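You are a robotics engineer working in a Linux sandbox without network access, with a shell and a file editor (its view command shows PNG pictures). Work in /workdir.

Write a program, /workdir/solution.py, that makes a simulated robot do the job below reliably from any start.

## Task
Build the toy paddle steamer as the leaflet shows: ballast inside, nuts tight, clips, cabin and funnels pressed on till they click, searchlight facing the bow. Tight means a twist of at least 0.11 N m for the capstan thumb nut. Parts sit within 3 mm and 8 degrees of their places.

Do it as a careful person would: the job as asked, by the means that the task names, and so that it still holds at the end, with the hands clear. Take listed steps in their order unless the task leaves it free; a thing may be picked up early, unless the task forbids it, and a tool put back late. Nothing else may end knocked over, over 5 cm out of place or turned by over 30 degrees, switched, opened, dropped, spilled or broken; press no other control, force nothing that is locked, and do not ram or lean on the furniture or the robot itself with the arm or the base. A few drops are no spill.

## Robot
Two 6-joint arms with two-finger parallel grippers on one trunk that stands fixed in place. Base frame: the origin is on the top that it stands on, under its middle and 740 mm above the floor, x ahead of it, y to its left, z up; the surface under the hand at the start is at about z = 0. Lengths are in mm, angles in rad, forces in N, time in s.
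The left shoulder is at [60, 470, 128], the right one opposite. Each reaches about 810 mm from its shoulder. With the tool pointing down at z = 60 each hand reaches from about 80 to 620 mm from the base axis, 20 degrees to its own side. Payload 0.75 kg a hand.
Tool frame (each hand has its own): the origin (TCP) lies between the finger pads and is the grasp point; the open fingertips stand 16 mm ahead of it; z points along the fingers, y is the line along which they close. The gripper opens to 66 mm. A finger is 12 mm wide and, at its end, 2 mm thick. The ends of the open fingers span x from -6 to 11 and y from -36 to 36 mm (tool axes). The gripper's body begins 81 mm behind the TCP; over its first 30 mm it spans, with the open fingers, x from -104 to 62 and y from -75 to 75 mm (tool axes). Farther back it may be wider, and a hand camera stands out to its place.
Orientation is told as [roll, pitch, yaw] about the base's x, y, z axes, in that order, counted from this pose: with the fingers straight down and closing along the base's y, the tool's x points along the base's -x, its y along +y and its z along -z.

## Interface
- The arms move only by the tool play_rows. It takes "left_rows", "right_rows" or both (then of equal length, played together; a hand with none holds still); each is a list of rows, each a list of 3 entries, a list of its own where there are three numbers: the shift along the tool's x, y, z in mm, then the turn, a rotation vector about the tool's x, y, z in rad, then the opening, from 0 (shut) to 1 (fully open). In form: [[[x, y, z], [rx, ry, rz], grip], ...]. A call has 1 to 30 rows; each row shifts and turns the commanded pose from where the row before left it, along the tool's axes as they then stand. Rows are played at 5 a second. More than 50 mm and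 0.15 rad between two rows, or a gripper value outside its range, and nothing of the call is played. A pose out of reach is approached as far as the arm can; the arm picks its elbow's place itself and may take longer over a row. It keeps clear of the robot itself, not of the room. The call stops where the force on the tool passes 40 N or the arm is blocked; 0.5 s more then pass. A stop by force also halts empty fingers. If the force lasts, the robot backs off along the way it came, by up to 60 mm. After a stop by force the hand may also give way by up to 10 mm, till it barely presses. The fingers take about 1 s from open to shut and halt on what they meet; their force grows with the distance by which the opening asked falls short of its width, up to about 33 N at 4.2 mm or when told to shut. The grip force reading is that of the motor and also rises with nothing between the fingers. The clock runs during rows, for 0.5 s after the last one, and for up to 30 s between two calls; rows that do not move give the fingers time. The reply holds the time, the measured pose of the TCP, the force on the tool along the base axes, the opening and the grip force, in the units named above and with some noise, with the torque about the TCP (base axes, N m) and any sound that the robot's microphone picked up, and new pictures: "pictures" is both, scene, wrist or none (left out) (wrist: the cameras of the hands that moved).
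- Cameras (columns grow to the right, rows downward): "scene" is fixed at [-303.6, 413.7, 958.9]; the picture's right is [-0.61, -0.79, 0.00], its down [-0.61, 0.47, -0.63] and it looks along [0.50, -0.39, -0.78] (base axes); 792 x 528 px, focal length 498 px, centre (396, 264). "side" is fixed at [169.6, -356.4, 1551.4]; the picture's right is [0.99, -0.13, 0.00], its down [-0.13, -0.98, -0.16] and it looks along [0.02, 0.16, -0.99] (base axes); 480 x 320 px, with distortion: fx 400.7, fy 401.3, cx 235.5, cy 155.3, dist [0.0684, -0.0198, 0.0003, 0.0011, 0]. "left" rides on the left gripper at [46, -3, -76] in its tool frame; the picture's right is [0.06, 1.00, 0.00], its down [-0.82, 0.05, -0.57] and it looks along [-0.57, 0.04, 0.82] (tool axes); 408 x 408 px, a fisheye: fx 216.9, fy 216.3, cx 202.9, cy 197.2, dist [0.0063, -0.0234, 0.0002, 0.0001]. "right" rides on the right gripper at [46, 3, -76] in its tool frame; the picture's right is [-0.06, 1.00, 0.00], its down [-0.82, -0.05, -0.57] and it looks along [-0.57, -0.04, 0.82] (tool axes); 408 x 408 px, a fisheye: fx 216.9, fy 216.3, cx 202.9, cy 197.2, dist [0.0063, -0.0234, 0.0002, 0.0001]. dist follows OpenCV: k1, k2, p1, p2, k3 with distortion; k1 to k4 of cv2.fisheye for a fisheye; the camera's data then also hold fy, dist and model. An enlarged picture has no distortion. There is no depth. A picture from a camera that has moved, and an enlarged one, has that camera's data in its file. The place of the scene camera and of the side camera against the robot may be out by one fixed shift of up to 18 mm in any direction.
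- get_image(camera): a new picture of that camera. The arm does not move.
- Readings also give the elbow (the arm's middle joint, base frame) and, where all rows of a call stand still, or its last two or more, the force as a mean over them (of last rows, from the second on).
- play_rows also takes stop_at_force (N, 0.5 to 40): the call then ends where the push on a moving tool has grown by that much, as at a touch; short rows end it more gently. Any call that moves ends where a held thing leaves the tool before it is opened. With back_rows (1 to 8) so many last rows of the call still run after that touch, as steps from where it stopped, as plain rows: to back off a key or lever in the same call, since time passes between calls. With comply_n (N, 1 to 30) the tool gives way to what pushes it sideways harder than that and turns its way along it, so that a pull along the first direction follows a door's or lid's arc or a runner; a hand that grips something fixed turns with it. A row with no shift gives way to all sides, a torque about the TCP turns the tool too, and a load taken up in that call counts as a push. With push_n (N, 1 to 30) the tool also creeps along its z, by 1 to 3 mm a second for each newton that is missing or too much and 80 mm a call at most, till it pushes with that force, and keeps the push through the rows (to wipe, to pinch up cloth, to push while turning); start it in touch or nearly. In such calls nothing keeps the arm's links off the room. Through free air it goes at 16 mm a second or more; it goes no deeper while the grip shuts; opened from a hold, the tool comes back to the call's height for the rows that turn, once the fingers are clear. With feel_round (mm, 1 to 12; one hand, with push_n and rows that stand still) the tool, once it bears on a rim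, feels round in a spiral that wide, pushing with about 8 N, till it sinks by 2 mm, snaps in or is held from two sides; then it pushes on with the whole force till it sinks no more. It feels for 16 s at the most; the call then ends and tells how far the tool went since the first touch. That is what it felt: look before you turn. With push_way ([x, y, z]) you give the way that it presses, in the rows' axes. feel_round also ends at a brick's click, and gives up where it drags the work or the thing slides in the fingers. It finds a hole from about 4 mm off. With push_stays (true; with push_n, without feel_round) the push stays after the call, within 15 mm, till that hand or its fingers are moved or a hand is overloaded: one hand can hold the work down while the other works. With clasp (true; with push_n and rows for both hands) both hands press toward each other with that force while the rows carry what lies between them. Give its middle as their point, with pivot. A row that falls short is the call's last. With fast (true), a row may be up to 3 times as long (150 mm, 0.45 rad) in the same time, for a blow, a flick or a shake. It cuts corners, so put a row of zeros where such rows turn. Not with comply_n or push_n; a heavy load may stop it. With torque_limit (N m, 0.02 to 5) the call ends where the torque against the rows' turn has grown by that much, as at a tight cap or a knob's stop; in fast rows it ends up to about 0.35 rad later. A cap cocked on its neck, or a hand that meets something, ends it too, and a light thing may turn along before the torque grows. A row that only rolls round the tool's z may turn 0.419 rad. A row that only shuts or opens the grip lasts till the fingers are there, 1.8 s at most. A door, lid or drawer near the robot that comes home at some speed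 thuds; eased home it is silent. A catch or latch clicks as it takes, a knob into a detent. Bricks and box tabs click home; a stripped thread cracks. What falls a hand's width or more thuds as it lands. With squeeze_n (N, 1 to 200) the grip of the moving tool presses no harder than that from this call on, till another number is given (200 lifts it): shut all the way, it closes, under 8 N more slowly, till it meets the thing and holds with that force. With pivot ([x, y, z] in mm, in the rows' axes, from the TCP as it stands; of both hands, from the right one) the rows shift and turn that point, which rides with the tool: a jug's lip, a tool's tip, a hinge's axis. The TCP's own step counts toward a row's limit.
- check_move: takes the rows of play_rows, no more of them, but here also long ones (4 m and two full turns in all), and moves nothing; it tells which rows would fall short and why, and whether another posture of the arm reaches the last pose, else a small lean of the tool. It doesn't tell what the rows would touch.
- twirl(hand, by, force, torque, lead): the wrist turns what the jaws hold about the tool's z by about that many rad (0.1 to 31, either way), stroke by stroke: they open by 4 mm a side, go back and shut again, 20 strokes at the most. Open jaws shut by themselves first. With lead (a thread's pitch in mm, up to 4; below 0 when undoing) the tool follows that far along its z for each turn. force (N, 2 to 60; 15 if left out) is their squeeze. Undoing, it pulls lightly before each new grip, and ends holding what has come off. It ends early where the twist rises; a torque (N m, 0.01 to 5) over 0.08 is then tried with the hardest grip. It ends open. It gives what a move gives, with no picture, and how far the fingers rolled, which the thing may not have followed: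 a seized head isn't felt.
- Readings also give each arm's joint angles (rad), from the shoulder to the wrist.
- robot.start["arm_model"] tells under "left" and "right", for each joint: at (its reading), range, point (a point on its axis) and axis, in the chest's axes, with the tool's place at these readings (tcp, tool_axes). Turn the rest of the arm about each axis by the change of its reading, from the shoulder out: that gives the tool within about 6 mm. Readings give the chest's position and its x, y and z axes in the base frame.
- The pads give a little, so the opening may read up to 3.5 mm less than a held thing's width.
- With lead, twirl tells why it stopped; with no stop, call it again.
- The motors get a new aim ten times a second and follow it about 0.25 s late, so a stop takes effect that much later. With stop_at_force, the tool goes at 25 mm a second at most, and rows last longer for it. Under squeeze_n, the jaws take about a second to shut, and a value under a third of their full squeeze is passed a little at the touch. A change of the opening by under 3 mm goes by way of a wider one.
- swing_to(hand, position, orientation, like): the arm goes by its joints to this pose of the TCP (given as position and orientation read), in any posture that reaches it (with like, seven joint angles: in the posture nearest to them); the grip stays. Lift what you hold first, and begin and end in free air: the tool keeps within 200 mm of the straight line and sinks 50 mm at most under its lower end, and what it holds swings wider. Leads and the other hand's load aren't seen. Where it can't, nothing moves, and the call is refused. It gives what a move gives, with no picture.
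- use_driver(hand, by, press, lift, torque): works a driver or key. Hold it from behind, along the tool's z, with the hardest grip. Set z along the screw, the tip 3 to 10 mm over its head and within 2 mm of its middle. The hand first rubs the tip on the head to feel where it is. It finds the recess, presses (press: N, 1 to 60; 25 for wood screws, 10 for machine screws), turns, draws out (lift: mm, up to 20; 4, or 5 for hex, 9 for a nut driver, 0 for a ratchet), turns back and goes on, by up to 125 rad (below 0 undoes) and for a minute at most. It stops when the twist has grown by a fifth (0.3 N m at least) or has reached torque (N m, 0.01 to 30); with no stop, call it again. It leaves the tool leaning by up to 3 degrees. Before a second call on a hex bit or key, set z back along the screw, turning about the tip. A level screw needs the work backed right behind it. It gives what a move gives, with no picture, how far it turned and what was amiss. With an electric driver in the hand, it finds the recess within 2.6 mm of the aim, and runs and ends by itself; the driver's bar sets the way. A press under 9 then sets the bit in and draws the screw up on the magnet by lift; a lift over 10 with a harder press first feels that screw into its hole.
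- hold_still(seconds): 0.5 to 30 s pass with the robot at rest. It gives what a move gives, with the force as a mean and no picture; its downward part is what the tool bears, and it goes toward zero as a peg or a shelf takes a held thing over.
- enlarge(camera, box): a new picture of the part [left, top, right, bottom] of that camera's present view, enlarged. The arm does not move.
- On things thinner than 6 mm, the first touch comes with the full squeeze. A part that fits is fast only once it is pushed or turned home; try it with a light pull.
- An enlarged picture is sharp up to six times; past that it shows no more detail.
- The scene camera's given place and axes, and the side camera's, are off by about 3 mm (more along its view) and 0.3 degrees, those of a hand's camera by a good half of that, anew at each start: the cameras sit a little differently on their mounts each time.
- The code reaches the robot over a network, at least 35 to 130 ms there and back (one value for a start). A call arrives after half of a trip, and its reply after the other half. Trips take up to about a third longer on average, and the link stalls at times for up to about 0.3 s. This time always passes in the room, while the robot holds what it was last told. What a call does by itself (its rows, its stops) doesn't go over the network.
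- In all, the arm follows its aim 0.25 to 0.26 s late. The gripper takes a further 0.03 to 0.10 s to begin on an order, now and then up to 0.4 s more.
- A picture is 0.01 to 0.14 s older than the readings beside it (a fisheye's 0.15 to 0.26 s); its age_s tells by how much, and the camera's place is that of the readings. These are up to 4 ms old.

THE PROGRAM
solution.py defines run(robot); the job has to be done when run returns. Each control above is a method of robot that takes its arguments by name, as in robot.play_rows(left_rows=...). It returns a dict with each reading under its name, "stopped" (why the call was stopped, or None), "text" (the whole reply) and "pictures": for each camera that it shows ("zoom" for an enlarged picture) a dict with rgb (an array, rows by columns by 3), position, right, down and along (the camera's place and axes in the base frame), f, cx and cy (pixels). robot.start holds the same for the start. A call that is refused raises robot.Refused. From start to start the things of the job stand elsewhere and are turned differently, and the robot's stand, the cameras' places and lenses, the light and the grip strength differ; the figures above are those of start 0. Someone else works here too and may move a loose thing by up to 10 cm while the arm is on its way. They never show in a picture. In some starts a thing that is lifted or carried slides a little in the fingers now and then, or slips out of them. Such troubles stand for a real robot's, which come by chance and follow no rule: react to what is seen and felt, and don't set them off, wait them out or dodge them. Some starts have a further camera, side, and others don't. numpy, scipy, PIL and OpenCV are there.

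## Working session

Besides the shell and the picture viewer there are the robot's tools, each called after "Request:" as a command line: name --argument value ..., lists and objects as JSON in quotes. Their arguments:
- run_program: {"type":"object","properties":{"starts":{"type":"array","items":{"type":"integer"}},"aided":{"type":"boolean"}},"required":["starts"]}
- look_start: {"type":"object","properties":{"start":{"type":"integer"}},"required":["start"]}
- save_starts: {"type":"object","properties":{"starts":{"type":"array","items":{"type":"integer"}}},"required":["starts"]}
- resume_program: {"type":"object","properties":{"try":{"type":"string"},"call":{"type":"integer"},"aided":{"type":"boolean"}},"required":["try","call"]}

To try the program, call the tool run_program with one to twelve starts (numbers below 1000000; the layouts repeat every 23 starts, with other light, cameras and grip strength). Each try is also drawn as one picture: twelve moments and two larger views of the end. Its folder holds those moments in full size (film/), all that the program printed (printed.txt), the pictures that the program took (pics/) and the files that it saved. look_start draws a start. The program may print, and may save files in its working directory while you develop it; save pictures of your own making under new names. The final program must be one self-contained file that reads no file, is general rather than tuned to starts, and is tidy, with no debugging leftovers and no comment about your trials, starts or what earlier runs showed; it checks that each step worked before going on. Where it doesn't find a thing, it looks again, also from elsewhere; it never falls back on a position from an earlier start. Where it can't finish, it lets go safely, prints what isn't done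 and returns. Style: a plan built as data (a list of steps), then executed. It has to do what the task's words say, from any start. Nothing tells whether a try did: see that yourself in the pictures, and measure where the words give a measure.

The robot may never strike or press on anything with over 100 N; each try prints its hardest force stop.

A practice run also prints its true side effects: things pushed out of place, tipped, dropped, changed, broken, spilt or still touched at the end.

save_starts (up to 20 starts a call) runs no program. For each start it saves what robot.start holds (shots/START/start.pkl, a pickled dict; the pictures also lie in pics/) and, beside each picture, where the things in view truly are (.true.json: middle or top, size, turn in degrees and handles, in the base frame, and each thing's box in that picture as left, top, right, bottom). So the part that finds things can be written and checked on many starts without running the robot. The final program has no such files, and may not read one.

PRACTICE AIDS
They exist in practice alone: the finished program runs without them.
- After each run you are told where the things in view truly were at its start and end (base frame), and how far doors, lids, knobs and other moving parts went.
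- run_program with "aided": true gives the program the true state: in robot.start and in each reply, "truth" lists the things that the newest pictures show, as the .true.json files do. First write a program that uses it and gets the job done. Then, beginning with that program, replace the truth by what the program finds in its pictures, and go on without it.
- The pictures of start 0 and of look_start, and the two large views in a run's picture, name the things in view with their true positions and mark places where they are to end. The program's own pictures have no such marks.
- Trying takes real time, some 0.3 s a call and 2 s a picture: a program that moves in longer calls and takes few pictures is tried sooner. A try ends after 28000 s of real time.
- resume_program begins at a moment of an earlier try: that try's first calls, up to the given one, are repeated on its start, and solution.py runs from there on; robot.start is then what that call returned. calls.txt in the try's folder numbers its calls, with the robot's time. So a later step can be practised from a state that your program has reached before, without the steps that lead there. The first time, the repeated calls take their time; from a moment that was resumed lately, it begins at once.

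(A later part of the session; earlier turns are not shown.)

```bash
cd /workdir; cat src/i_build.py | head -420
```

```text
class Builder(Workplace):
    """Takes parts, carries them over and fits them."""

    def __init__(self, robot):
        super().__init__(robot)
        self.fitted = {"hull": self.hull}
        self.worker, self.aimed_at, self.snaps_before, self.unheard = None, None, 0, 0

    def seat_of(self, step):
        return self.fitted[step.on].T @ step.seat

    # -- choosing grips

    @staticmethod
    def pick_rise(name):
        return max(MESHES[name].points[:, 2].max() - KINDS[name].height + 40, 90 if name == "deck" else 55)

    def pairings(self, name, take, give):
        """The cheapest way to combine costs by lean and yaw of taking a part and of giving it: cost, lean, yaw."""
        kind = KINDS[name]
        period = 2 * PI / kind.order if kind.order and name != "crown" else 1e-4
        alike = np.abs(wrap(kind.yaws[:, None] - kind.yaws, period)) < 0.01
        total = take + np.where(alike, give[:, None], np.inf).min(axis=2)
        lean, yaw = np.unravel_index(np.argmin(total), total.shape)
        return total[lean, yaw], LEANS[lean], kind.yaws[yaw]

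    def plan(self, step, things):
        """Which of these parts to take, with which arm and grip, and where to set it down if it has to change hands."""
        bench, name, rise = self.bench, step.name, self.pick_rise(step.name)
        give = {arm: bench.grasp_costs(arm, name, lifted(self.seat_of(step), 2), step.depth + 30, things) for arm in self.arms}
        for costs in give.values():
            if step.finish == "screw":
                costs[1:] = np.inf
            if name == "deck":   # only this way round does the camera see through the bow hole
                costs[:, 0] += 60
                costs += 15 * np.abs(LEANS[:, None])
            if step.on == "mast":   # leaning this way, the held part hides the mast
                costs += 25 * np.maximum(LEANS[:, None], 0)
            if name == "pennant":
                costs[:, 0] += 3
        take = {(thing, arm): bench.grasp_costs(arm, name, thing.T, rise, [thing]) for thing in things for arm in self.arms}
        ways = [(*self.pairings(name, costs, give[arm]), thing, arm, None) for (thing, arm), costs in take.items()]
        best = min(ways, key=lambda way: way[0])
        detour = 8.0 + 6 * (name in ("mast", "funnel", "deck"))
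        last = min(self.arms, key=lambda arm: give[arm].min())
        (thing, first), costs = min(take.items(), key=lambda item: item[1].min())
        if best[0] > costs.min() + give[last].min() + detour:
            for poses in bench.relay_spots(thing, (first, last)):
                for T in poses:
                    there = {arm: bench.grasp_costs(arm, name, T, rise, [thing]) for arm in {first, last}}
                    cost, lean, turn = self.pairings(name, costs, there[first])
                    ways.append((cost + self.pairings(name, there[last], give[last])[0] + detour, lean, turn, thing, first, T))
                best = min(ways, key=lambda way: way[0])
                if best[0] < costs.min() + give[last].min() + detour + 3:
                    break
        cost, lean, yaw, thing, arm, relay = best
        log("plan", name=name, cost=cost, lean=lean / DEG, yaw=yaw / DEG, side=arm.side, at=thing.T[:3, 3], relay=None if relay is None else relay[:3, 3])  # dev
        if cost > 150:
            raise Trouble(f"no grip on the {name} has room")
        return thing, arm, grasp_pose(name, yaw, lean), relay

    def best_seat(self, seat, rise):
        """Of the look-alike poses on a seat, the turn at which the held part is best let down."""
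        turns = variants(self.held.name)
        tools = lifted(seat, 2) @ turns @ inv(self.in_hand)
        costs = self.bench.costs(self.holder, tools, roomy_opening(self.held.name), rise)
        self.aimed_at = tools[np.argmin(costs)]
        if costs.min() > 150:
            raise Trouble(f"the {self.held.name} cannot be brought there as it is held")
        return turns[np.argmin(costs)]

    # -- taking and setting down

    def take(self, step):
        """Pick up a part for this step. Returns where it has to be set down, if it has to."""
        if not self.bench.likeliest(step.name):
            self.find_again(step.name)
        things = self.bench.likeliest(step.name)
        if not things:
            raise Trouble(f"no {step.name} has been found")
        for _ in range(4):
            thing, arm, grasp, relay = self.plan(step, things)
            planned, self.aimed_at, arm.opening = thing.T, thing.T @ grasp, 1.0
            self.travel(arm, arm.chain.solve(lifted(planned @ grasp, self.pick_rise(step.name))))
            self.locate(arm, thing)
            change = gap(planned, thing.T)
            if norm(change[:3]) < 8 and norm(change[3:]) < 5 * DEG:
                break
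            things = [thing]
        arm.opening = roomy_opening(step.name) / FULL_OPENING
        arm.settle(lifted(thing.T @ grasp, self.pick_rise(step.name) - 25), within=2.5, speed=120, tries=2)
        arm.settle(lifted(thing.T @ grasp, 6), within=2.0, speed=80, tries=2)
        close = arm.look(apply(thing.T, thing.mesh.points))
        found = self.refine(close, step.name, thing.T, close.fingers + self.bench.screens([thing]))
        log("close", view=close, name=step.name, T=found.T, score=found.score, moved=gap(thing.T, found.T), tool=arm.tool)  # dev
        if found.score < 0.4:
            arm.rise(self.pick_rise(step.name))
            raise Missing(thing)
        thing.T = found.T
        arm.settle(thing.T @ grasp, within=1.0, tries=5)
        before = arm.tool  # dev
        arm.grip(0)
        in_hand = inv(arm.tool) @ thing.T
        log("grip", name=step.name, width=arm.width, miss=gap(thing.T @ grasp, before), shift=gap(before, arm.tool))  # dev
        if abs(arm.width - KINDS[step.name].width + 1) > 4.5:
            self.let_go(arm, self.pick_rise(step.name))
            raise Missing(thing)
        in_hand[1, 3] -= apply(in_hand, [0, 0, KINDS[step.name].height])[1]
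        self.held, self.holder, self.in_hand = thing, arm, in_hand
        self.bench.things.remove(thing)
        arm.rise(max(40, step.depth + 15 if thing.T[2, 3] > ABOARD else 0))
        self.check_hold()
        return relay

    def let_go(self, arm, rise, opening=FULL_OPENING):
        arm.ease()
        arm.grip(opening)
        self.held = self.holder = None
        arm.rise(rise)

    def set_down(self, spot):
        arm, thing = self.holder, self.held
        spot = spot @ self.best_seat(spot, 40)
        self.travel(arm, arm.chain.solve(lifted(spot, 40) @ inv(self.in_hand)))
        self.see_held(arm.look(apply(arm.tool @ self.in_hand, thing.mesh.points)))
        arm.settle(lifted(spot, 7) @ inv(self.in_hand), within=2.0)
        self.check_hold()
        foot = (arm.tool @ self.in_hand)[:3, 3]
        arm.dip(foot, foot[2] - spot[2, 3] + 5)
        log("down", name=thing.name, z=(arm.tool @ self.in_hand)[2, 3] - spot[2, 3])  # dev
        thing.T = levelled(arm.tool @ self.in_hand, spot[2, 3])
        self.bench.things.append(thing)
        self.let_go(arm, self.pick_rise(thing.name), min(roomy_opening(thing.name) + 6, FULL_OPENING))

    def put_aside(self):
        """Set the held part down on the nearest free place."""
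        arm, tools = self.holder, variants(self.held.name) @ inv(self.in_hand)
        self.held.T = arm.tool @ self.in_hand
        spots = [T for poses in self.bench.relay_spots(self.held, [arm]) for T in poses]
        if not spots:
            raise Trouble(f"there is no free place for the {self.held.name}")
        costs = [self.bench.costs(arm, lifted(T, 2) @ tools, roomy_opening(self.held.name), 40).min() for T in spots]
        self.set_down(spots[np.argmin(costs)])

    # -- fitting

    def approach(self, step):
        """Carry the held part over its seat, wherever the boat now stands. Returns its pose where they will meet."""
        arm, rise = self.holder, step.depth + 30
        for _ in range(4):
            seat = self.seat_of(step)
            turn = self.best_seat(seat, rise)
            hidden = step.name == "deck"
            if hidden and not self.peek_at_boat(arm, lifted(seat @ turn, rise) @ inv(self.in_hand)):
                self.find_boat()
            self.travel(arm, arm.chain.solve(lifted(self.seat_of(step) @ turn, rise) @ inv(self.in_hand)))
            if not hidden and not self.see_boat(arm):
                self.find_boat()
            elif norm(gap(seat, self.seat_of(step))[:3]) < 10:
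                return self.seat_of(step) @ turn @ at(z=step.depth), turn
        raise Trouble("the boat cannot be made out from above")

    def hover(self, mouth):
        """Bring the held part 5 mm over the mouth; from higher up in two stages, as the first may overshoot."""
        arm, tool = self.holder, lifted(levelled(mouth), 5) @ inv(self.in_hand)
        if arm.tool[2, 3] > tool[2, 3] + 15:
            arm.line(lifted(tool, 11), speed=60, rest=3)
        arm.settle(tool, within=1.8)
        self.check_hold()

    def see_mouth(self, step, mouth, turn, spread):
        """Measure the held part and the one it goes on in one picture. Returns the better pose where they will meet."""
        arm, mesh = self.holder, self.held.mesh
        view = arm.look(np.r_[apply(arm.tool @ self.in_hand, mesh.points), apply(lifted(mouth, -step.depth), mesh.points)], 8)
        self.see_held(view)
        parents = [self.fitted[step.on]] + [self.fitted.get("deck")] * (step.finish == "screw")
        parents += [thing for thing in self.fitted.values() if thing.name == "clip" and step.name == "deck"]
        back = inv(parents[0].place @ step.seat @ turn @ at(z=step.depth))
        tilt = 2.5 if step.on == "mast" else 0.3
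        fit = Fit([view], [(parent.mesh, back @ parent.place) for parent in parents], mouth, firmness(spread, 0.5, tilt, 0.7),
                  screens=view.fingers + self.held_body() + self.bench.screens(parents), reach=(2.5 * spread, 1.5, 1, 0.6, 0.4))
        log("mouth", view=view, name=parents[0].name, T=fit.T @ back @ parents[0].place, support=fit.support, seen=fit.seen, moved=gap(mouth, fit.T), held=self.held_body()[0][1], hname=self.held.name)  # dev
        return fit.T if fit.support > 0.4 else mouth

    def see_stud(self, mouth):
        """Turn the deck's pose over the hull till its bow hole is over the stud seen through it; None if none shows."""
        arm, belief = self.holder, firmness(2, 0.3, 0.1, 0.1)
        sight = apply(mouth, [BOW_HOLE, 0, 0]) - arm.camera()[:3, 3]
        starts = [at(*xy) for xy in np.r_[[[0, 0]], circle(1, 6), circle(2, 12), circle(3, 18)]]

        def rating(fit):
            return (fit.support - 0.45) * fit.seen ** 0.5

        for x, y in (0, 0), (5, 0), (-5, 0), (0, 5), (0, -5):
            self.hover(at(*sight[:2] * 7 / sight[2]) @ mouth @ at(x, y))
            guess = arm.tool @ self.in_hand @ at(BOW_HOLE)
            view = arm.look(guess[None, :3, 3]).crop(guess[:3, 3], 8)
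            hole = max((Fit([view], alone(ROUND_HOLE), guess @ start, belief, reach=(1, 0.6, 0.3)) for start in starts[:19]), key=rating)
            stud = max((Fit([view], alone(STUD_TIP), levelled(hole.T, mouth[2, 3]) @ start, belief, screens=[(PEEPHOLE, hole.T)],
                            reach=(0.8, 0.5, 0.3)) for start in starts), key=rating)
            along, across, _ = apply(inv(mouth @ at(BOW_HOLE)), (guess + stud.T - hole.T)[:3, 3])
            log("stud", view=view, name="deck", T=hole.T @ at(-BOW_HOLE), hole=hole.support, off=gap(guess, hole.T)[:2] @ mouth[:2, :2], rating=rating(stud), moved=[along, across])  # dev
            if hole.support < 0.7:
                return mouth
            if rating(stud) > 2.8:
                return mouth @ at(CLIP_LINE + along, 0, 0, across / (BOW_HOLE - CLIP_LINE)) @ at(-CLIP_LINE)
        return None

    def line_up(self, step, x, y):
        """Bring the held part just over its seat, so far off. Returns where they meet and the look-alike turn chosen."""
        arm = self.holder
        for _ in range(3):
            mouth, turn = self.approach(step)
            self.hover(self.see_mouth(step, mouth, turn, 1.5))
            mouth = levelled(self.see_mouth(step, mouth, turn, 0.8))
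            if step.name != "deck":
                self.trim(at(*levelled(arm.tool @ pose(axes=DOWNWARD))[:2, :2] @ [x, y]) @ mouth)
                return mouth, turn
            mouth = self.see_stud(mouth)
            if mouth is not None:
                self.hover(mouth)
                self.trim(mouth @ at(BOW_HOLE + y, 0, 0, x / 85) @ at(-BOW_HOLE))
                return mouth, turn
            self.find_boat()
        raise Trouble("the stud does not show through the deck's hole")

    def trim(self, mouth):
        """Correct the wrist until the part, let down by the shoulder, would meet the mouth squarely."""
        arm = self.holder
        arm.relax()
        for _ in range(10):
            part = arm.tool @ self.in_hand
            miss = gap(part, mouth)
            miss[:3] += arm.way_down(part[:3, 3])[0] * miss[2]
            if max(norm(miss[:2]), abs(miss[5]) * self.held.mesh.radius) < 0.4 + 0.04 * _:
                break
            arm.nudge(part[:3, 3], 0.6 * miss[[0, 1, 5]])
        log("trim", tries=_, miss=miss * [1, 1, 1, 57.3, 57.3, 57.3], above=part[2, 3] - mouth[2, 3])  # dev

    def sunk(self, mouth):
        """How far the held part has gone in; the deck, at the higher of its holes."""
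        self.check_hold()
        points = [[BOW_HOLE, 0, 0], [-107, 0, 0]] if self.held.name == "deck" else [[0, 0, 0]]
        return mouth[2, 3] - apply(self.holder.tool @ self.in_hand, points)[:, 2].max()

    def clicked(self):
        return self.robot.snaps > self.snaps_before

    def enter(self, step, mouth):
        """Start the held part on its peg or in its hole. Returns whether it went in."""
        arm, bite, hover = self.holder, np.clip(step.depth - 1, 7, 10), max(-self.sunk(mouth), 0)
        point, play = mouth[:3, 3], min(2.5 / self.held.mesh.radius, 0.15)
        pivot = apply(mouth, [BOW_HOLE * (step.name == "deck"), 0, 0])
        for action in (lambda: arm.dip(point + hover * UP, hover + bite, hover + 2), lambda: arm.wiggle(pivot, play),
                       lambda: arm.press(point, 2.0) or arm.wiggle(pivot, play)):
            action()
            if step.name == "deck":
                self.see_held(arm.look())
            miss = gap(mouth, arm.tool @ self.in_hand)  # dev
            log("dip", name=step.name, miss=np.r_[miss[:3] @ levelled(arm.tool @ pose(axes=DOWNWARD))[:3, :3], miss[3:] / DEG], view=arm.look(apply(mouth, self.held.mesh.points), 10))  # dev
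            if self.sunk(mouth) > min(step.depth / 2, 4) or self.clicked() or step.name == "ballast":
                return True
        return False

    def ease_in(self, step, mouth):
        """Let a started snap fit down by the shoulder; a clip, which can stray along the axle, is kept over its fork."""
        arm = self.holder
        for _ in range(4):
            part, left = arm.tool @ self.in_hand, step.depth - self.sunk(mouth)
            astray = gap(part, mouth)[:3] @ mouth[:3, 1]
            log("ease", left=left, astray=astray, force=arm.force)  # dev
            if self.clicked() or left < 0 or arm.force[2] > BEARING:
                break
            if step.name == "clip" and abs(astray) > 0.7:
                arm.nudge(part[:3, 3], 0.7 * astray * np.r_[mouth[:2, 1], 0], free=False)
            arm.dip(part[:3, 3], np.clip(left + 0.5, 1.5, 3), straight_after=0)

    def push_home(self, step, mouth):
        """Bring the started part down to its seat. Returns whether it got there."""
        arm, left = self.holder, step.depth - self.sunk(mouth)
        if left < 3 and step.finish == "lay":
            return True
        if step.finish == "click":
            self.ease_in(step, mouth)
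        elif left > 4 and step.finish == "lay":
            arm.line(pose((arm.tool @ self.in_hand)[:3, 3] - left * UP, mouth[:3, :3]) @ inv(self.in_hand), speed=40, free=False)
        for newtons in (8, 12) if step.finish == "click" else (2, 4):
            point = apply(arm.tool @ self.in_hand, [0, 0, KINDS[step.name].height])
            arm.press(point, 3 if self.clicked() else newtons)
            left = step.depth - self.sunk(mouth)
            log("press", newtons=newtons, left=left, force=arm.force, heard="snap" * self.clicked())  # dev
            if left < -5 and not self.clicked():
                return False
            if self.clicked() or step.finish == "screw" or (step.finish == "lay" and left < 3):
                return True
            arm.wiggle(point, min(1.0 / self.held.mesh.radius, 0.08))
        return self.clicked() or (step.name != "clip" and self.sunk(mouth) > min(step.depth / 2, step.depth - 3))

    def fit(self, step):
        """Fit the held part, trying round about if it lands on a rim, and let go of it."""
        arm, thing = self.holder, self.held
        self.snaps_before = self.robot.snaps if step.finish == "click" else np.inf
        for x, y in SEARCH:
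            mouth, turn = self.line_up(step, x, y)
            if self.enter(step, mouth) and self.push_home(step, mouth):
                break
            arm.ease()
            arm.rise(self.sunk(mouth) + 20)
        else:
            raise Trouble(f"the {step.name} does not go on")
        place = self.fitted[step.on].place @ step.seat
        thing.place = nearest_variant(step.name, place @ turn, place)
        thing.T = self.hull.T @ thing.place
        self.bench.things.append(thing)
        self.fitted[step.label], self.worker = thing, arm
        if step.finish == "screw":
            self.held = self.holder = None
        else:
            self.let_go(arm, self.pick_rise(step.name) - 15, roomy_opening(step.name))

    # -- pressing home again

    def sprung(self):
        """How many of the parts that have clicked have been heard to come loose again."""
        due = sum(step.finish == "click" and step.label in self.fitted for step in PLAN)
        return due - self.robot.snaps + self.robot.pops - self.unheard

    def press_again(self, thing, newtons):
        """Press on a fitted part with the fingertips; on the cabin, by its roof once that is on."""
        spot, opening = at(z=thing.mesh.points[:, 2].max()), 0
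        if thing.name == "cabin":
            spot, opening = (at(-28, 0, 67), 32) if "roof" in self.fitted else (at(-28, 0, 42), 0)
        under = [other for other in self.fitted.values() if norm(other.T[:2, 3] - (thing.T @ spot)[:2, 3]) < 5] + [thing]
        tools = np.array([spot @ at(yaw=yaw * DEG) @ pose(axes=rot([0, lean, 0]) @ DOWNWARD) @ at(-4, 0, -FINGER_LENGTH)
                          for lean in LEANS[:5] for yaw in SQUARELY])
        costs = np.array([self.bench.costs(arm, thing.T @ tools, opening, 40, under) + np.arange(20) // 4 for arm in self.arms])
        if costs.min() > 150:
            return
        side, best = np.unravel_index(np.argmin(costs), costs.shape)
        arm = self.arms[side]
        for _ in range(2):
            self.travel(arm, arm.chain.solve(lifted(thing.T @ tools[best], 45)))
            arm.grip(FULL_OPENING)
            if self.see_boat(arm):
                break
            self.find_boat()
        arm.grip(opening)
        arm.settle(lifted(thing.T @ tools[best], 4), within=1.0)
        point = (thing.T @ spot)[:3, 3]
        arm.dip(point, 6)
        for share in (0.6, 1.0):
            if self.sprung() > 0:
                arm.press(point, share * newtons)
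        log("again", name=thing.name, newtons=newtons, cost=costs.min(), miss=gap(thing.T @ tools[best], arm.tool)[:3], force=arm.force, sprung=self.sprung(), view=arm.look(point[None], 30))  # dev
        arm.ease()
        arm.rise(45)
        arm.grip(FULL_OPENING)

    def make_fast(self):
        """Press the snap fits home in turn, the cabin first, until as many have clicked as have come loose."""
        snapped = [self.fitted[step.label] for step in PLAN[::-1] if step.finish == "click" and step.label in self.fitted]
        cabin = [thing for thing in snapped if thing.name == "cabin"]
        for newtons, thing in itertools.product((9, 14, 20), cabin + [other for other in snapped if other not in cabin] + cabin):
            if self.sprung() > 0:
                self.press_again(thing, newtons)
        self.unheard += self.sprung()

    # -- screwing

    def see_nut(self, arm, nut, height):
        """Where the foot of a started nut is, so high above its seat; None if it does not show there."""
        guess = lifted(nut.T, height)
        view = arm.look(apply(guess, nut.mesh.points), 10)
        fit = max((Fit([view], alone(nut.mesh), guess @ at(x, y), firmness(3, 0.4, 0.3, 10), screens=view.fingers, reach=(2, 1.2, 0.8, 0.5))
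                   for x, y in np.r_[[[0, 0]], circle(2, 6)]), key=lambda fit: fit.support)
        log("nut", view=view, name="nut", T=fit.T, support=fit.support, moved=gap(guess, fit.T)[:3], tool=arm.tool)  # dev
        return fit.T[:3, 3] if fit.support > 0.6 else None

    def regrip(self, arm, nut, height, squeeze):
        """Open, turn the wrist back, and grip the nut squarely where it now stands, so high above its seat."""
        arm.ease()
        arm.grip(roomy_opening("nut"))
        self.move_boat(pose(np.r_[arm.tool[:2, 3] - nut.T[:2, 3], 0]) @ self.hull.T)
        arm.roll(-STROKE - arm.aim[5])
        grasp = at(yaw=yaw_of(arm.tool @ pose(axes=DOWNWARD))) @ grasp_pose("nut", 0, 0)
        for _ in range(3):
            self.see_boat(arm)
            foot = self.see_nut(arm, nut, height)
            arm.settle(pose(nut.T[:3, 3] + height * UP if foot is None else foot) @ grasp, within=1.0)
            arm.grip(0, squeeze_n=squeeze)
            if abs(arm.width - KINDS["nut"].width + 1) < 4.5:
                return
            self.let_go(arm, 40, roomy_opening("nut"))
            self.find_boat()
            self.travel(arm, arm.chain.solve(pose(nut.T[:3, 3] + 30 * UP) @ grasp))
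        raise Missing(nut)

    def screw_down(self, arm, nut):
        """Run a nut most of the way down in light strokes; then feel for its seat and tighten it, pressing the boat down."""
        idle, twists, squeeze = [], [], SQUEEZE
        for stroke in range(LIGHT_STROKES + 7):
            height = max(THREAD_LENGTH - stroke * STROKE / PI * PITCH, 0.3)
            self.regrip(arm, nut, height, 6 if stroke < LIGHT_STROKES else squeeze)
            if stroke < LIGHT_STROKES:
                arm.dip(arm.tool[:3, 3], 1.0, rest=1)
                arm.roll(STROKE - arm.aim[5])
                idle.append(arm.twist)
                log("stroke", twist=arm.twist, z=arm.tool[2, 3], width=arm.width)  # dev
                continue
            arm.press(arm.tool[:3, 3], 10)
            while arm.aim[5] < STROKE:
                arm.roll(0.1 if twists and twists[-1] > 0.07 else 0.2, rest=1)
                twists.append(arm.twist - np.median(idle))
                if sum(twist > TIGHT for twist in twists[-5:]) >= 3:
                    nut.tight = True
                    log("tight", friction=np.median(idle), stroke=stroke, twists=twists[-12:], z=arm.tool[2, 3])  # dev
                    return
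                if len(twists) > 8 and np.median(twists[-8:]) > 0.08:
```

```bash
cd /workdir; sed -n 420,540p src/i_build.py; cat src/j_plan.py
```

```text
                if len(twists) > 8 and np.median(twists[-8:]) > 0.08:
                    twists, squeeze = [], squeeze + 5
                    break
            log("loose", friction=np.median(idle), twists=twists[-27:], z=arm.tool[2, 3])  # dev
        raise Trouble("the nut does not get tight")

    def tighten(self, arm, nut):
        try:
            self.screw_down(arm, nut)
        finally:
            arm.ease()
            arm.grip(roomy_opening("nut"), squeeze_n=200)
            arm.rise(self.pick_rise("nut") - 15)

    # -- checking and carrying on

    def sight_seat(self, arm, thing):
        """Whether a fitted part shows at its place; how well it shows, and in which pose."""
        if not self.see_boat(arm):
            q = arm.q
            self.find_boat()
            self.travel(arm, arm.chain.solve(lifted(arm.chain.forward(q), 20), q))
            self.see_boat(arm)
        view = arm.look(apply(thing.T, thing.mesh.points), 12)
        screens = view.fingers + self.bench.screens([thing])
        guess = flag_turned(view, thing.T, screens, 90) if thing.name == "pennant" else thing.T
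        fit = max((Fit([view], alone(thing.mesh), guess @ at(yaw=yaw * DEG), firmness(2, 3, 3, 5), screens=screens,
                       reach=(4, 2.5, 1.5, 1, 0.6)) for yaw in ROLLS.get(thing.name, [0])), key=lambda fit: fit.support)
        shift, turn = apply(fit.T, thing.mesh.middle) - thing.middle, gap(thing.T, fit.T)[3:]
        sight = unit(thing.middle - view.T[:3, 3])
        paint, _ = paint_match(view, thing.mesh, fit.T, screens)
        log("seat", view=view, name=thing.name, T=fit.T, support=fit.support, paint=paint, across=norm(np.cross(shift, sight)), along=shift @ sight, turn=turn / DEG)  # dev
        shown = fit.support > 0.55 and paint > 0.3
        square = thing.name == "nut" or (norm(turn) < 8 * DEG and (thing.name not in ROLLS or abs(turn[2]) < 6 * DEG))
        seated = shown and square and norm(np.cross(shift, sight)) < 2.5 and abs(shift @ sight) < 8
        return seated, fit.support * paint - 0.01 * norm(shift), inv(self.hull.T) @ fit.T

    def check_seat(self, arm, step):
        """See that the part sits, from other sides too if in doubt. If it does not, it counts as loose again."""
        thing = self.fitted[step.label]
        arm.grip(FULL_OPENING)
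        sightings = [self.sight_seat(arm, thing)]
        for _ in range(2):
            options, leans = self.bench.viewpoints(arm, thing.middle, 170, (0, 20, -20))
            if not sightings[-1][0] and len(options):
                self.travel(arm, options[np.argmin(np.abs(np.abs(options[:, 5] - arm.q[5]) - 2) - leans)])
                sightings.append(self.sight_seat(arm, thing))
        seated, _, place = max(sightings, key=lambda sighting: sighting[:2])
        if not seated and step.finish != "screw" and not self.clicked():
            del self.fitted[step.label]
            thing.T, thing.place = self.hull.T @ place, None
            raise Trouble(f"the {step.label} does not sit")

    def recover(self, step, trouble):
        """After a mishap, get back to empty hands and a known place of the part."""
        log("trouble", what=repr(trouble))  # dev
        self.bench.shunned += [] if self.aimed_at is None else [self.aimed_at]
        if isinstance(trouble, Missing):
            self.bench.things.remove(trouble.thing)
            self.fitted.pop(step.label, None)
            self.find_again(step.name, trouble.thing.middle)
        elif self.held:
            arm = self.holder
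            arm.ease()
            where = apply(arm.tool @ self.in_hand, self.held.mesh.middle)
            arm.rise(30)
            try:
                self.check_hold()
                self.put_aside()
            except Lost:
                self.let_go(arm, 20)
                self.find_again(step.name, where)
        else:
            self.draw_back()

    def draw_back(self):
        for arm in self.arms:
            if arm.tool[2, 3] < 200:
                arm.ease()
                arm.rise(30)

    def attempt(self, step):
        """Carry a step on from where it stands. Returns whether it is done, rather than the part passed on."""
        if step.label not in self.fitted:
            relay = self.take(step)
            if relay is not None:
                self.set_down(relay)
                return False
            self.fit(step)
        thing = self.fitted[step.label]
        if step.finish == "screw" and not thing.tight:
            self.tighten(self.worker, thing)
        self.check_seat(self.worker, step)
        self.make_fast()
        return True

    def do(self, step):
        """Carry out a step of the plan, going on anew after a mishap."""
        trouble, self.bench.shunned, self.aimed_at = None, [], None
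        for _ in range(10):
            try:
                if trouble:
                    self.recover(step, trouble)
                trouble = None
                if self.attempt(step):
                    return
            except Trouble as mishap:
                trouble = mishap
        raise Trouble(f"the {step.label} cannot be brought to its place ({trouble})")

    def stand_clear(self):
        """Put down whatever is still held, and take the hands away."""
        for action in [self.draw_back] + [self.put_aside] * bool(self.held) + [lambda arm=arm: self.park(arm) for arm in self.arms]:
            try:
                action()
            except Trouble as trouble:
                print(f"While standing clear: {trouble}.")


# ---------------------------------------------------------------- the leaflet

SEARCH = [(0, 0), (0.9, 0), (-0.9, 0), (0, 0.8), (0, -0.8), (1.7, 0), (-1.7, 0)]   # mm along the tool's x and y
PITCH, THREAD_LENGTH = 1.0, 6.7   # mm that a nut sinks in a turn, and in all
STROKE, LIGHT_STROKES = 2.7, 6    # the wrist turns a nut from minus to plus this many rad, so many times
SQUEEZE, TIGHT = 22, 0.16         # N on a nut, and the twist to be felt in N m, well over the 0.11 asked for

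# Each part goes on an earlier one: its seat in that one's frame, how deep they engage, and how it is made fast.
Step = collections.namedtuple("Step", "label name on seat depth finish")
PLAN = [
    Step("paddle wheel", "paddle wheel", "hull", at(-135.5, 0, 7), 11, "lay"),
    Step("ballast", "ballast", "hull", at(15, 0, 8), 4, "lay"),
    Step("port clip", "clip", "hull", at(-135.5, 47, 31.3), 11.3, "click"),
    Step("starboard clip", "clip", "hull", at(-135.5, -47, 31.3), 11.3, "click"),
    Step("deck", "deck", "hull", at(39, 0, 40), 17.4, "lay"),
    Step("port life ring", "life ring", "deck", at(-109, 35, 4), 11.8, "lay"),
    Step("starboard life ring", "life ring", "deck", at(-109, -35, 4), 11.8, "lay"),
    Step("stern nut", "nut", "hull", at(-68.2, 0, 44), 13.6, "screw"),
    Step("bow nut", "nut", "hull", at(98.3, 0, 44), 13.6, "screw"),
    Step("cabin", "cabin", "deck", at(-28.8, 0, 4), 11, "click"),
    Step("port funnel", "funnel", "cabin", at(36, 17, 34), 12, "click"),
    Step("starboard funnel", "funnel", "cabin", at(36, -17, 34), 12, "click"),
    Step("wheelhouse", "wheelhouse", "cabin", at(-28, 0, 34), 8, "lay"),
    Step("port crown", "crown", "port funnel", at(z=66), 9, "lay"),
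    Step("starboard crown", "crown", "starboard funnel", at(z=66), 9, "lay"),
    Step("roof", "roof", "wheelhouse", at(z=22), 6, "lay"),
    Step("mast", "mast", "deck", at(107, 0, 4), 17, "lay"),
    Step("searchlight", "searchlight", "roof", at(z=11), 10, "lay"),
    Step("basket", "basket", "mast", at(z=50), 54, "lay"),
    Step("pennant", "pennant", "mast", at(z=82), 22, "lay"),
]


def run(robot):
    job, undone = Builder(robot), list(PLAN)
    try:
        job.survey()
        while undone:
            job.do(undone[0])
            undone.pop(0)
    except Trouble as trouble:
        print(f"Stopped: {trouble}. Not done: {', '.join(step.label for step in undone)}.")
    job.stand_clear()
    if job.unheard > 0:
        print("A part that came loose has not been heard to click home again.")
```

```bash
cd /workdir; cat src/h_job.py
```

```text
# ---------------------------------------------------------------- the job

ROLLS = {"pennant": (-5, 0, 5), "searchlight": range(-30, 31, 6)}   # turns to try for parts that roll between the pads
ABOARD = 20.0   # a part higher than this is on the boat, where it may be perched on anything


class Missing(Trouble):
    """A thing is not where it was last seen."""

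    def __init__(self, thing):
        super().__init__(f"the {thing.name} is not where it was")
        self.thing = thing


def levelled(T, z=None):
    return at(T[0, 3], T[1, 3], T[2, 3] if z is None else z, yaw_of(T))


def nearest_variant(name, T, like):
    """Pose T, turned to the one of its look-alike yaws that is nearest to another pose's."""
    order, turn = KINDS[name].order, yaw_of(inv(T) @ like)
    return T @ at(yaw=turn - wrap(turn, 2 * PI / order) if order else turn)


class Workplace:
    """The robot at its bench: moves the arms about and keeps track of the things."""

    def __init__(self, robot):
        self.robot, self.bench = Listening(robot), Bench()
        self.arms = [Arm(self.robot, side) for side in ("left", "right")]
        self.scene_shift, self.hull = np.zeros(3), Thing("hull", at())
        self.hull.place = at()
        self.held, self.holder, self.in_hand = None, None, None

    # -- moving

    def parking(self, arm, reach=240):
        return arm.chain.solve(pose(arm.chain.shoulder * [1, 1, 0] + [reach, -10 * np.sign(arm.chain.shoulder[1]), 280], DOWNWARD))

    def park(self, arm, reach=240):
        if np.abs(arm.q - self.parking(arm, reach)).max() > 0.15:
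            self.drive(arm, self.parking(arm, reach))

    def make_way(self, middle, radius):
        """Park both arms where they hide least of a round patch from the fixed camera."""
        fixed, patch = View(self.robot.start["pictures"]["scene"]), TABLE[norm(TABLE - middle * [1, 1, 0]) < radius][::9] + 30 * UP
        for arm in self.arms:
            self.park(arm, max((240, 330, 420), key=lambda reach: in_sight(
                fixed, patch, arm.links(self.parking(arm, reach))).mean() - reach / 3000))

    def load(self):
        """Balls in the tool's frame that cover the held part."""
        return np.c_[apply(self.in_hand, self.held.mesh.spots[:80]), np.full(80, 2.0)]

    def drive(self, arm, q):
        if arm.chain.room(q) < -0.05:
            raise Trouble("a pose is out of reach")
        stopped = arm.follow(self.bench.route(arm, q, self.load() if self.holder is arm else None), rest=2)
        self.check_hold()
        if stopped:
            raise Trouble(f"the {arm.side} arm was stopped: {stopped}")

    def travel(self, arm, q):
        for other in self.arms:
            if other is not arm:
                self.park(other)
        self.drive(arm, q)

    def check_hold(self):
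        if self.held and self.holder.width < KINDS[self.held.name].width - 6.5:
            raise Lost(f"the {self.held.name} slipped out of the fingers")

    # -- seeing

    def scene_view(self, middle, radius):
        """The table as the fixed camera sees it, pieced together from enlargements."""
        self.make_way(middle, radius)
        whole = View(self.robot.picture("scene"))
        pixels = whole.project(TABLE[12:-12:4, 8:-8:4].reshape(-1, 3) + 20 * UP)
        rgb, (width, height) = cv2.resize(whole.rgb, None, fx=4, fy=4, interpolation=cv2.INTER_CUBIC), whole.size
        for i, j in np.unique(pixels[whole.shows(pixels)] // (whole.size // 4), axis=0).astype(int):
            box = np.array([i, j, i + 1, j + 1]) * np.tile(whole.size // 4, 2)
            zoom = self.robot.picture("scene", box.tolist())
            rgb[j * height:(j + 1) * height, i * width:(i + 1) * width] = zoom["rgb"]
        view = View({**zoom, "rgb": rgb, "cx": zoom["cx"] + i * width, "cy": zoom["cy"] + j * height})
        view.T[:3, 3] += self.scene_shift
        view.fingers = [(POLE, at())] + [link for arm in self.arms for link in arm.links(arm.q)]
        view.balance()
        return view

    def spot_hull(self):
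        """A picture of the fixed camera that shows the bare hull, and the hull's pose in it."""
        for y, radius in (0, 240), (130, 120), (-130, 120):
            scene = self.scene_view(np.array([320, y, 0]), radius)
            for hull in hunt(scene, "hull", [], scene.fingers, (np.array([300, 0]), 280)):
                log("spot", score=hull.score, at=hull.T[:3, 3])  # dev
                if hull.score > 0.25:
                    return scene, Fit([scene.crop(hull.middle, 210).shrunk(1.5)], alone(hull.mesh), hull.T, firmness(20, 12, 0.3, 3),
                                      screens=scene.fingers, reach=(8, 5, 3, 2, 1.5)).T
        raise Trouble("the hull is not in sight")

    def survey(self):
        """Find the hull and calibrate the arms on it, anew if it was moved meanwhile; then find the parts."""
        scene, seen = self.spot_hull()
        self.bench.things = [self.hull] + hunt(scene, "leaflet", [], scene.fingers, (np.array([600, 0]), 220))[:1]
        for _ in range(3):
            self.hull.T, before = levelled(seen, 0), seen
            calibrated = self.calibrate()
            scene, seen = self.spot_hull()
            log("hull", moved=gap(before, seen), calibrated=calibrated)  # dev
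            if calibrated and norm(gap(before, seen)[:2]) < 4 and abs(gap(before, seen)[5]) < DEG:
                break
        else:
            raise Trouble("the hands' cameras do not make out the hull")
        self.scene_shift = self.hull.T[:3, 3] - seen[:3, 3]
        scene.T[:3, 3] += self.scene_shift
        self.bench.things = [self.hull]
        for name, middle in (("leaflet", (600, 0)), ("hull tray", (330, 330)), ("fittings tray", (330, -370))):
            self.bench.things += hunt(scene, name, self.bench.things, scene.fingers, region=(np.array(middle), 200))[:1]
        for thing in self.bench.things:
            thing.T, thing.score = levelled(thing.T, 0), 1.0
        for tray in self.bench.named("fittings tray"):
            self.bench.walls = tray.T[:2, 3] + ALCOVE
        self.bench.search(scene, scene.fingers)
        self.bench.mark_bare(scene, scene.fingers)
        log("scene", view=scene.shrunk(2), things=self.bench.things)  # dev
        self.sweep(self.bench.unexplained(12, 4) & (TABLE[..., 0] >= 0))
        self.bench.mark_clutter()

    def calibrate(self):
        """Look at the hull from varied postures of each arm. Returns whether enough of the pictures were of use."""
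        calibration = Calibration(self.arms, self.hull)
        for arm in self.arms:
            arm.offsets = np.zeros(6)
        for arm in self.arms:
            towards = unit((arm.chain.shoulder - self.hull.T[:3, 3]) * [1, 1, 0])
            options, leans = (np.concatenate(v) for v in zip(*[
                self.bench.viewpoints(arm, self.hull.T[:3, 3] + 40 * UP + shift * towards, 230) for shift in (10, 60)]))
            chosen = [options[np.argmin(norm(options - arm.q) + 5 * leans)]]
            while len(chosen) < 8:
                apart = norm((options[:, None] - np.array(chosen)) * [1, 1, 1, 1, 1, 0.45]).min(axis=1)
                chosen.append(options[np.argmax(apart)])
            woods = []
            for q in chosen[:1] + sorted(chosen[1:5], key=lambda q: q[5]) + chosen[5:]:
                self.travel(arm, q)
                view = arm.look()
                if calibration.add(arm, view):
                    woods.append(view.balance())
                log("calibrate", view=view, side=arm.side, T=self.hull.T, offsets=arm.offsets / DEG, good=len(woods))  # dev
                if len(woods) == 5:
                    break
            if len(woods) < 3:
                return False
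            arm.wood = np.median(woods, axis=0)
        return True

    def inspect(self, point, radius=115, names=None):
        """Look down on a place with a hand's camera and search it for parts."""
        options = []
        for arm in self.arms:
            for distance in (290, 240):
                for q, lean in zip(*self.bench.viewpoints(arm, point, distance)):
                    options.append((3 * lean + 0.15 * norm(q - arm.q) + (distance < 290) + 0.001 * norm(point - arm.chain.shoulder),
                                    arm.side, tuple(q), arm))
        for *_, q, arm in sorted(options)[:12:3]:
            try:
                self.travel(arm, np.array(q))
            except NoWay:
                continue
            view = arm.look(point[None], radius)
            self.bench.search(view, view.fingers, (point, 1.4 * radius), names)
            self.bench.mark_bare(view, view.fingers)
            log("inspect", view=view, side=arm.side, point=point, things=self.bench.things)  # dev
            return

    def sweep(self, cells, until_found=None):
        """Inspect those of these cells that were not seen bare and the parts in doubt, or all until a part is found."""
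        reach = np.min([norm(TABLE[..., :2] - arm.chain.shoulder[:2]) for arm in self.arms], axis=0)
        cells = cells & (reach < 700) & self.bench.on_table(TABLE, 40, 10)
        for leaflet in self.bench.named("leaflet"):
            local = apply(inv(leaflet.T), TABLE)
            cells &= (local[..., 0] < -5) | (np.abs(local[..., 1]) > 220)
        done = np.zeros_like(cells)
        for _ in range(40):
            todo = cells if until_found else cells & ~self.bench.bare
            todo = cv2.morphologyEx(todo.astype(np.uint8), cv2.MORPH_OPEN, np.ones((4, 4))) > 0
            for thing in self.bench.loose():
                todo |= (norm(TABLE[..., :2] - thing.middle[:2]) < 40) & (thing.score < SURE) & (thing.name in self.bench.wanted())
            todo = (todo & ~done).astype(np.float32)
            if not todo.any() or (until_found and until_found not in self.bench.wanted()):
                break
            worth = cv2.GaussianBlur(todo, (0, 0), 12) ** 0.3 - np.min(
                [norm(TABLE - arm.tool[:3, 3]) + 400 * (np.abs(arm.q - self.parking(arm)).max() < 0.15) for arm in self.arms], axis=0) / 2000
            point = TABLE.reshape(-1, 3)[np.argmax(np.where(cv2.GaussianBlur(todo, (0, 0), 8) > 0.002, worth, -9))]
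            point = TABLE[(todo > 0) & (norm(TABLE - point) < max(110, norm(TABLE[todo > 0] - point).min() + 20))].mean(axis=0)
            self.inspect(point)
            done |= norm(TABLE - point) < 112

    def refine(self, view, name, T, screens):
        """A loose part's pose from a close picture: it stands level on its floor unless the picture shows otherwise."""
        mesh, reach = MESHES[name], (4, 2.5, 1.5, 0.8, 0.5)
        floor = floor_level(T[:3, 3], self.bench.things)
        perched = KINDS[name].perch and T[2, 3] > floor + KINDS[name].perch / 2
        fit = Fit([view], alone(mesh), T, firmness(10, 0.8, 0.4, 10), levelled(T, floor + perched * KINDS[name].perch), screens, reach)
        if fit.support < 0.9 or T[2, 3] > ABOARD:
            free = Fit([view], alone(mesh), T, firmness(10, 3, 8, 10), screens=screens, reach=reach)
            if free.support > fit.support + 0.08 and (T[2, 3] > ABOARD or -4 < apply(free.T, mesh.points)[:, 2].min() - floor < 10):
                fit = free
        paint, _ = paint_match(view, mesh, fit.T, screens)
        return Thing(name, fit.T, min(fit.support, fit.all_round, 1.0) * (0.4 + 0.6 * paint))

    def locate(self, arm, thing, margin=25):
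        """Measure a loose part's pose with a hand's camera."""
        view = arm.look(apply(thing.T, thing.mesh.points), margin)
        others = [other for other in self.bench.things if other is not thing and other.score >= SURE]
        screens = view.fingers + self.bench.screens([thing])
        guesses = [thing] + hunt(view, thing.name, others, view.fingers, (thing.middle, margin + 10))[:2]
        best = max((self.refine(view, thing.name, guess.T, screens) for guess in guesses), key=lambda found: found.score)
        log("locate", view=view, name=thing.name, T=best.T, score=best.score, moved=gap(thing.T, nearest_variant(thing.name, best.T, thing.T)))  # dev
        if best.score < 0.5:
            raise Missing(thing)
        thing.T, thing.score = nearest_variant(thing.name, best.T, thing.T), max(best.score, thing.score, SURE)

    def find_again(self, name, near=None):
        """Search for a kind of part: near a point, then with the fixed camera, then all over the table."""
        if near is not None:
            self.inspect(near * [1, 1, 0], 135, [name])
        if name in self.bench.wanted():
            scene = self.scene_view(np.array([320, 0, 0]), 600) if near is None else self.scene_view(near, 130)
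            self.bench.search(scene, scene.fingers, names=[name])
        if name in self.bench.wanted() and not self.bench.likeliest(name):
            self.sweep(np.ones_like(self.bench.bare), name)

    def held_body(self):
        return [(self.held.mesh, self.holder.tool @ self.in_hand)] if self.held else []

    def see_held(self, view):
        """Measure how the part sits in the fingers; it may have slid or tipped between the pads."""
        arm, mesh = self.holder, self.held.mesh
        T = arm.tool @ self.in_hand
        if self.held.name == "pennant":
            T = flag_turned(view, T, view.fingers, 70)
        pads = arm.tool @ at(3, 0, FINGER_LENGTH - KINDS[self.held.name].deep)

        def fitted(start, spreads, reach=(1.5, 1, 0.6, 0.4)):
            return Fit([view], alone(mesh), start, firmness_in(pads, start[:3, 3], spreads), screens=view.fingers, reach=reach)

        def rating(fit):
            slid = inv(pads) @ fit.T @ inv(T) @ pads
            paint, _ = paint_match(view, mesh, fit.T, view.fingers)
            return (fit.support * min(fit.seen / max(still.seen, 1), 1) * (1 + paint) / 2
                    - 0.008 * norm(slid[:3, 3]) - 0.003 * norm(rotvec(slid)) / DEG)

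        firmly = 0.7, 0.4, 0.5, 0.7, 1.0, 1.5
        fit = still = fitted(T, firmly)
        if still.support < 0.95 and self.held.name in ROLLS:
            starts = [pose(y * pads[:3, 1]) @ T @ at(yaw=yaw * DEG) for y in (-1.3, 0, 1.3) for yaw in ROLLS[self.held.name]]
            fit = still = max((fitted(start, firmly) for start in starts), key=rating)
        if still.support < 0.93:
            starts = [pads @ pose((x, 0, z), rot([0, pitch * DEG, 0])) @ inv(pads) @ T
                      for x in (-4, 0, 4) for z in (-5, 0, 5) for pitch in (-9, 0, 9)]
            rough = max((fitted(start, (3, 0.5, 3, 1.5, 6, 3), (3, 2, 1, 0.6)) for start in starts), key=rating)
            slid = fitted(rough.T, (1.5, 0.4, 1.5, 1, 3, 1.5))
            fit = slid if rating(slid) > rating(still) + 0.03 else still
        log("held", view=view, name=self.held.name, T=fit.T, support=[still.support, fit.support], seen=fit.seen, tool=arm.tool, moved=gap(self.in_hand, inv(arm.tool) @ fit.T))  # dev
        if fit.support > 0.4:
            self.in_hand = inv(arm.tool) @ fit.T

    def move_boat(self, T):
        for thing in self.bench.things:
            if thing.place is not None:
                thing.T = T @ thing.place

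    def match_boat(self, view, T, reach=(5, 3, 2, 1.2, 0.8)):
        """Fit the boat, as far as it is built, to a picture: how well it is borne out, and its pose."""
        aboard = [thing for thing in self.bench.things if thing.place is not None]
        base = [(thing.mesh, thing.place) for thing in aboard if thing.name in ("hull", "deck", "cabin")]
        screens = [(thing.mesh, T @ thing.place) for thing in aboard if thing.name not in ("hull", "deck", "cabin")]
        screens += view.fingers + self.held_body() + self.bench.screens(aboard)
        fit = Fit([view], base, T, firmness(8, 2, 0.35, 2), levelled(T, 0), screens, reach, 600)
        return fit.support * min(fit.seen / 60, 1.0), fit.T

    def see_boat(self, arm, strays=((6, 3 * DEG), (14, 7 * DEG))):
        """Follow the boat, which slides easily, with a hand's camera. Returns whether it was made out."""
        view = arm.look()
        best, T = self.match_boat(view, self.hull.T)
        for shift, turn in strays:
            if best < 0.7:
                tried = [self.match_boat(view, self.hull.T @ at(x, y, 0, yaw)) for x, y in circle(shift, 6) for yaw in (-turn, 0, turn)]
                best, T = max([(best, T)] + [(support - 0.08, T) for support, T in tried], key=lambda item: item[0])
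        log("boat", view=view, T=T, support=best, moved=gap(self.hull.T, T), things=[t for t in self.bench.things if t.place is not None])  # dev
        if best > 0.5:
            self.move_boat(T)
        return best > 0.5

    def boat_in(self, scene):
        """How well the fixed camera's picture bears out the boat near where it was, and its pose."""
        boat = joined([(thing.mesh, thing.place) for thing in self.bench.things if thing.place is not None])
        bare = ~boat.hides(apply(inv(self.hull.T), scene.T[:3, 3]), boat.spots)
        boat.spots, boat.spot_normals, boat.spot_paint = boat.spots[bare], boat.spot_normals[bare], boat.spot_paint[bare]
        guesses = [T for rank in slide(scene, boat, [self.hull.T @ at(yaw=yaw * DEG) for yaw in range(-90, 91, 4)], 150, 3, 3)
                   for _, T in rank]
        return max((self.match_boat(scene.crop(apply(T, boat.middle), 210).shrunk(1.5), T, (8, 5, 3, 2, 1.5))
                    for T in [self.hull.T] + guesses), key=lambda item: item[0])

    def find_boat(self):
        """Search for the boat with the fixed camera."""
        scene = self.scene_view(self.hull.middle, 180)
        best, T = self.boat_in(scene)
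        log("findboat", view=scene.crop(self.hull.middle, 300), support=best, moved=gap(self.hull.T, T), things=[Thing(t.name, T @ t.place) for t in self.bench.things if t.place is not None])  # dev
        if best < 0.45:
            raise Trouble("the boat is not in sight")
        self.move_boat(levelled(T, 0))

    def peek_at_boat(self, arm, over):
        """Measure the boat's pose from both sides of a tool pose from which the held part hides it."""
        sightings = []
        for side in (1, -1):
            for aside, rise in ((100, 5), (100, 30), (80, 45)):
                T = lifted(over, rise) @ at(y=side * aside)
                q = arm.chain.solve(T)
                if arm.chain.room(q) > 0.05 and self.bench.margins(T, np.r_[hand_balls(FULL_OPENING), self.load()]).min() > 15:
                    self.travel(arm, q)
                    if self.see_boat(arm, strays=()):
                        sightings.append(self.hull.T)
                    break
        if sightings:
            self.move_boat(nudged(sightings[0], gap(sightings[0], sightings[-1]) / 2))
        return bool(sightings)
```

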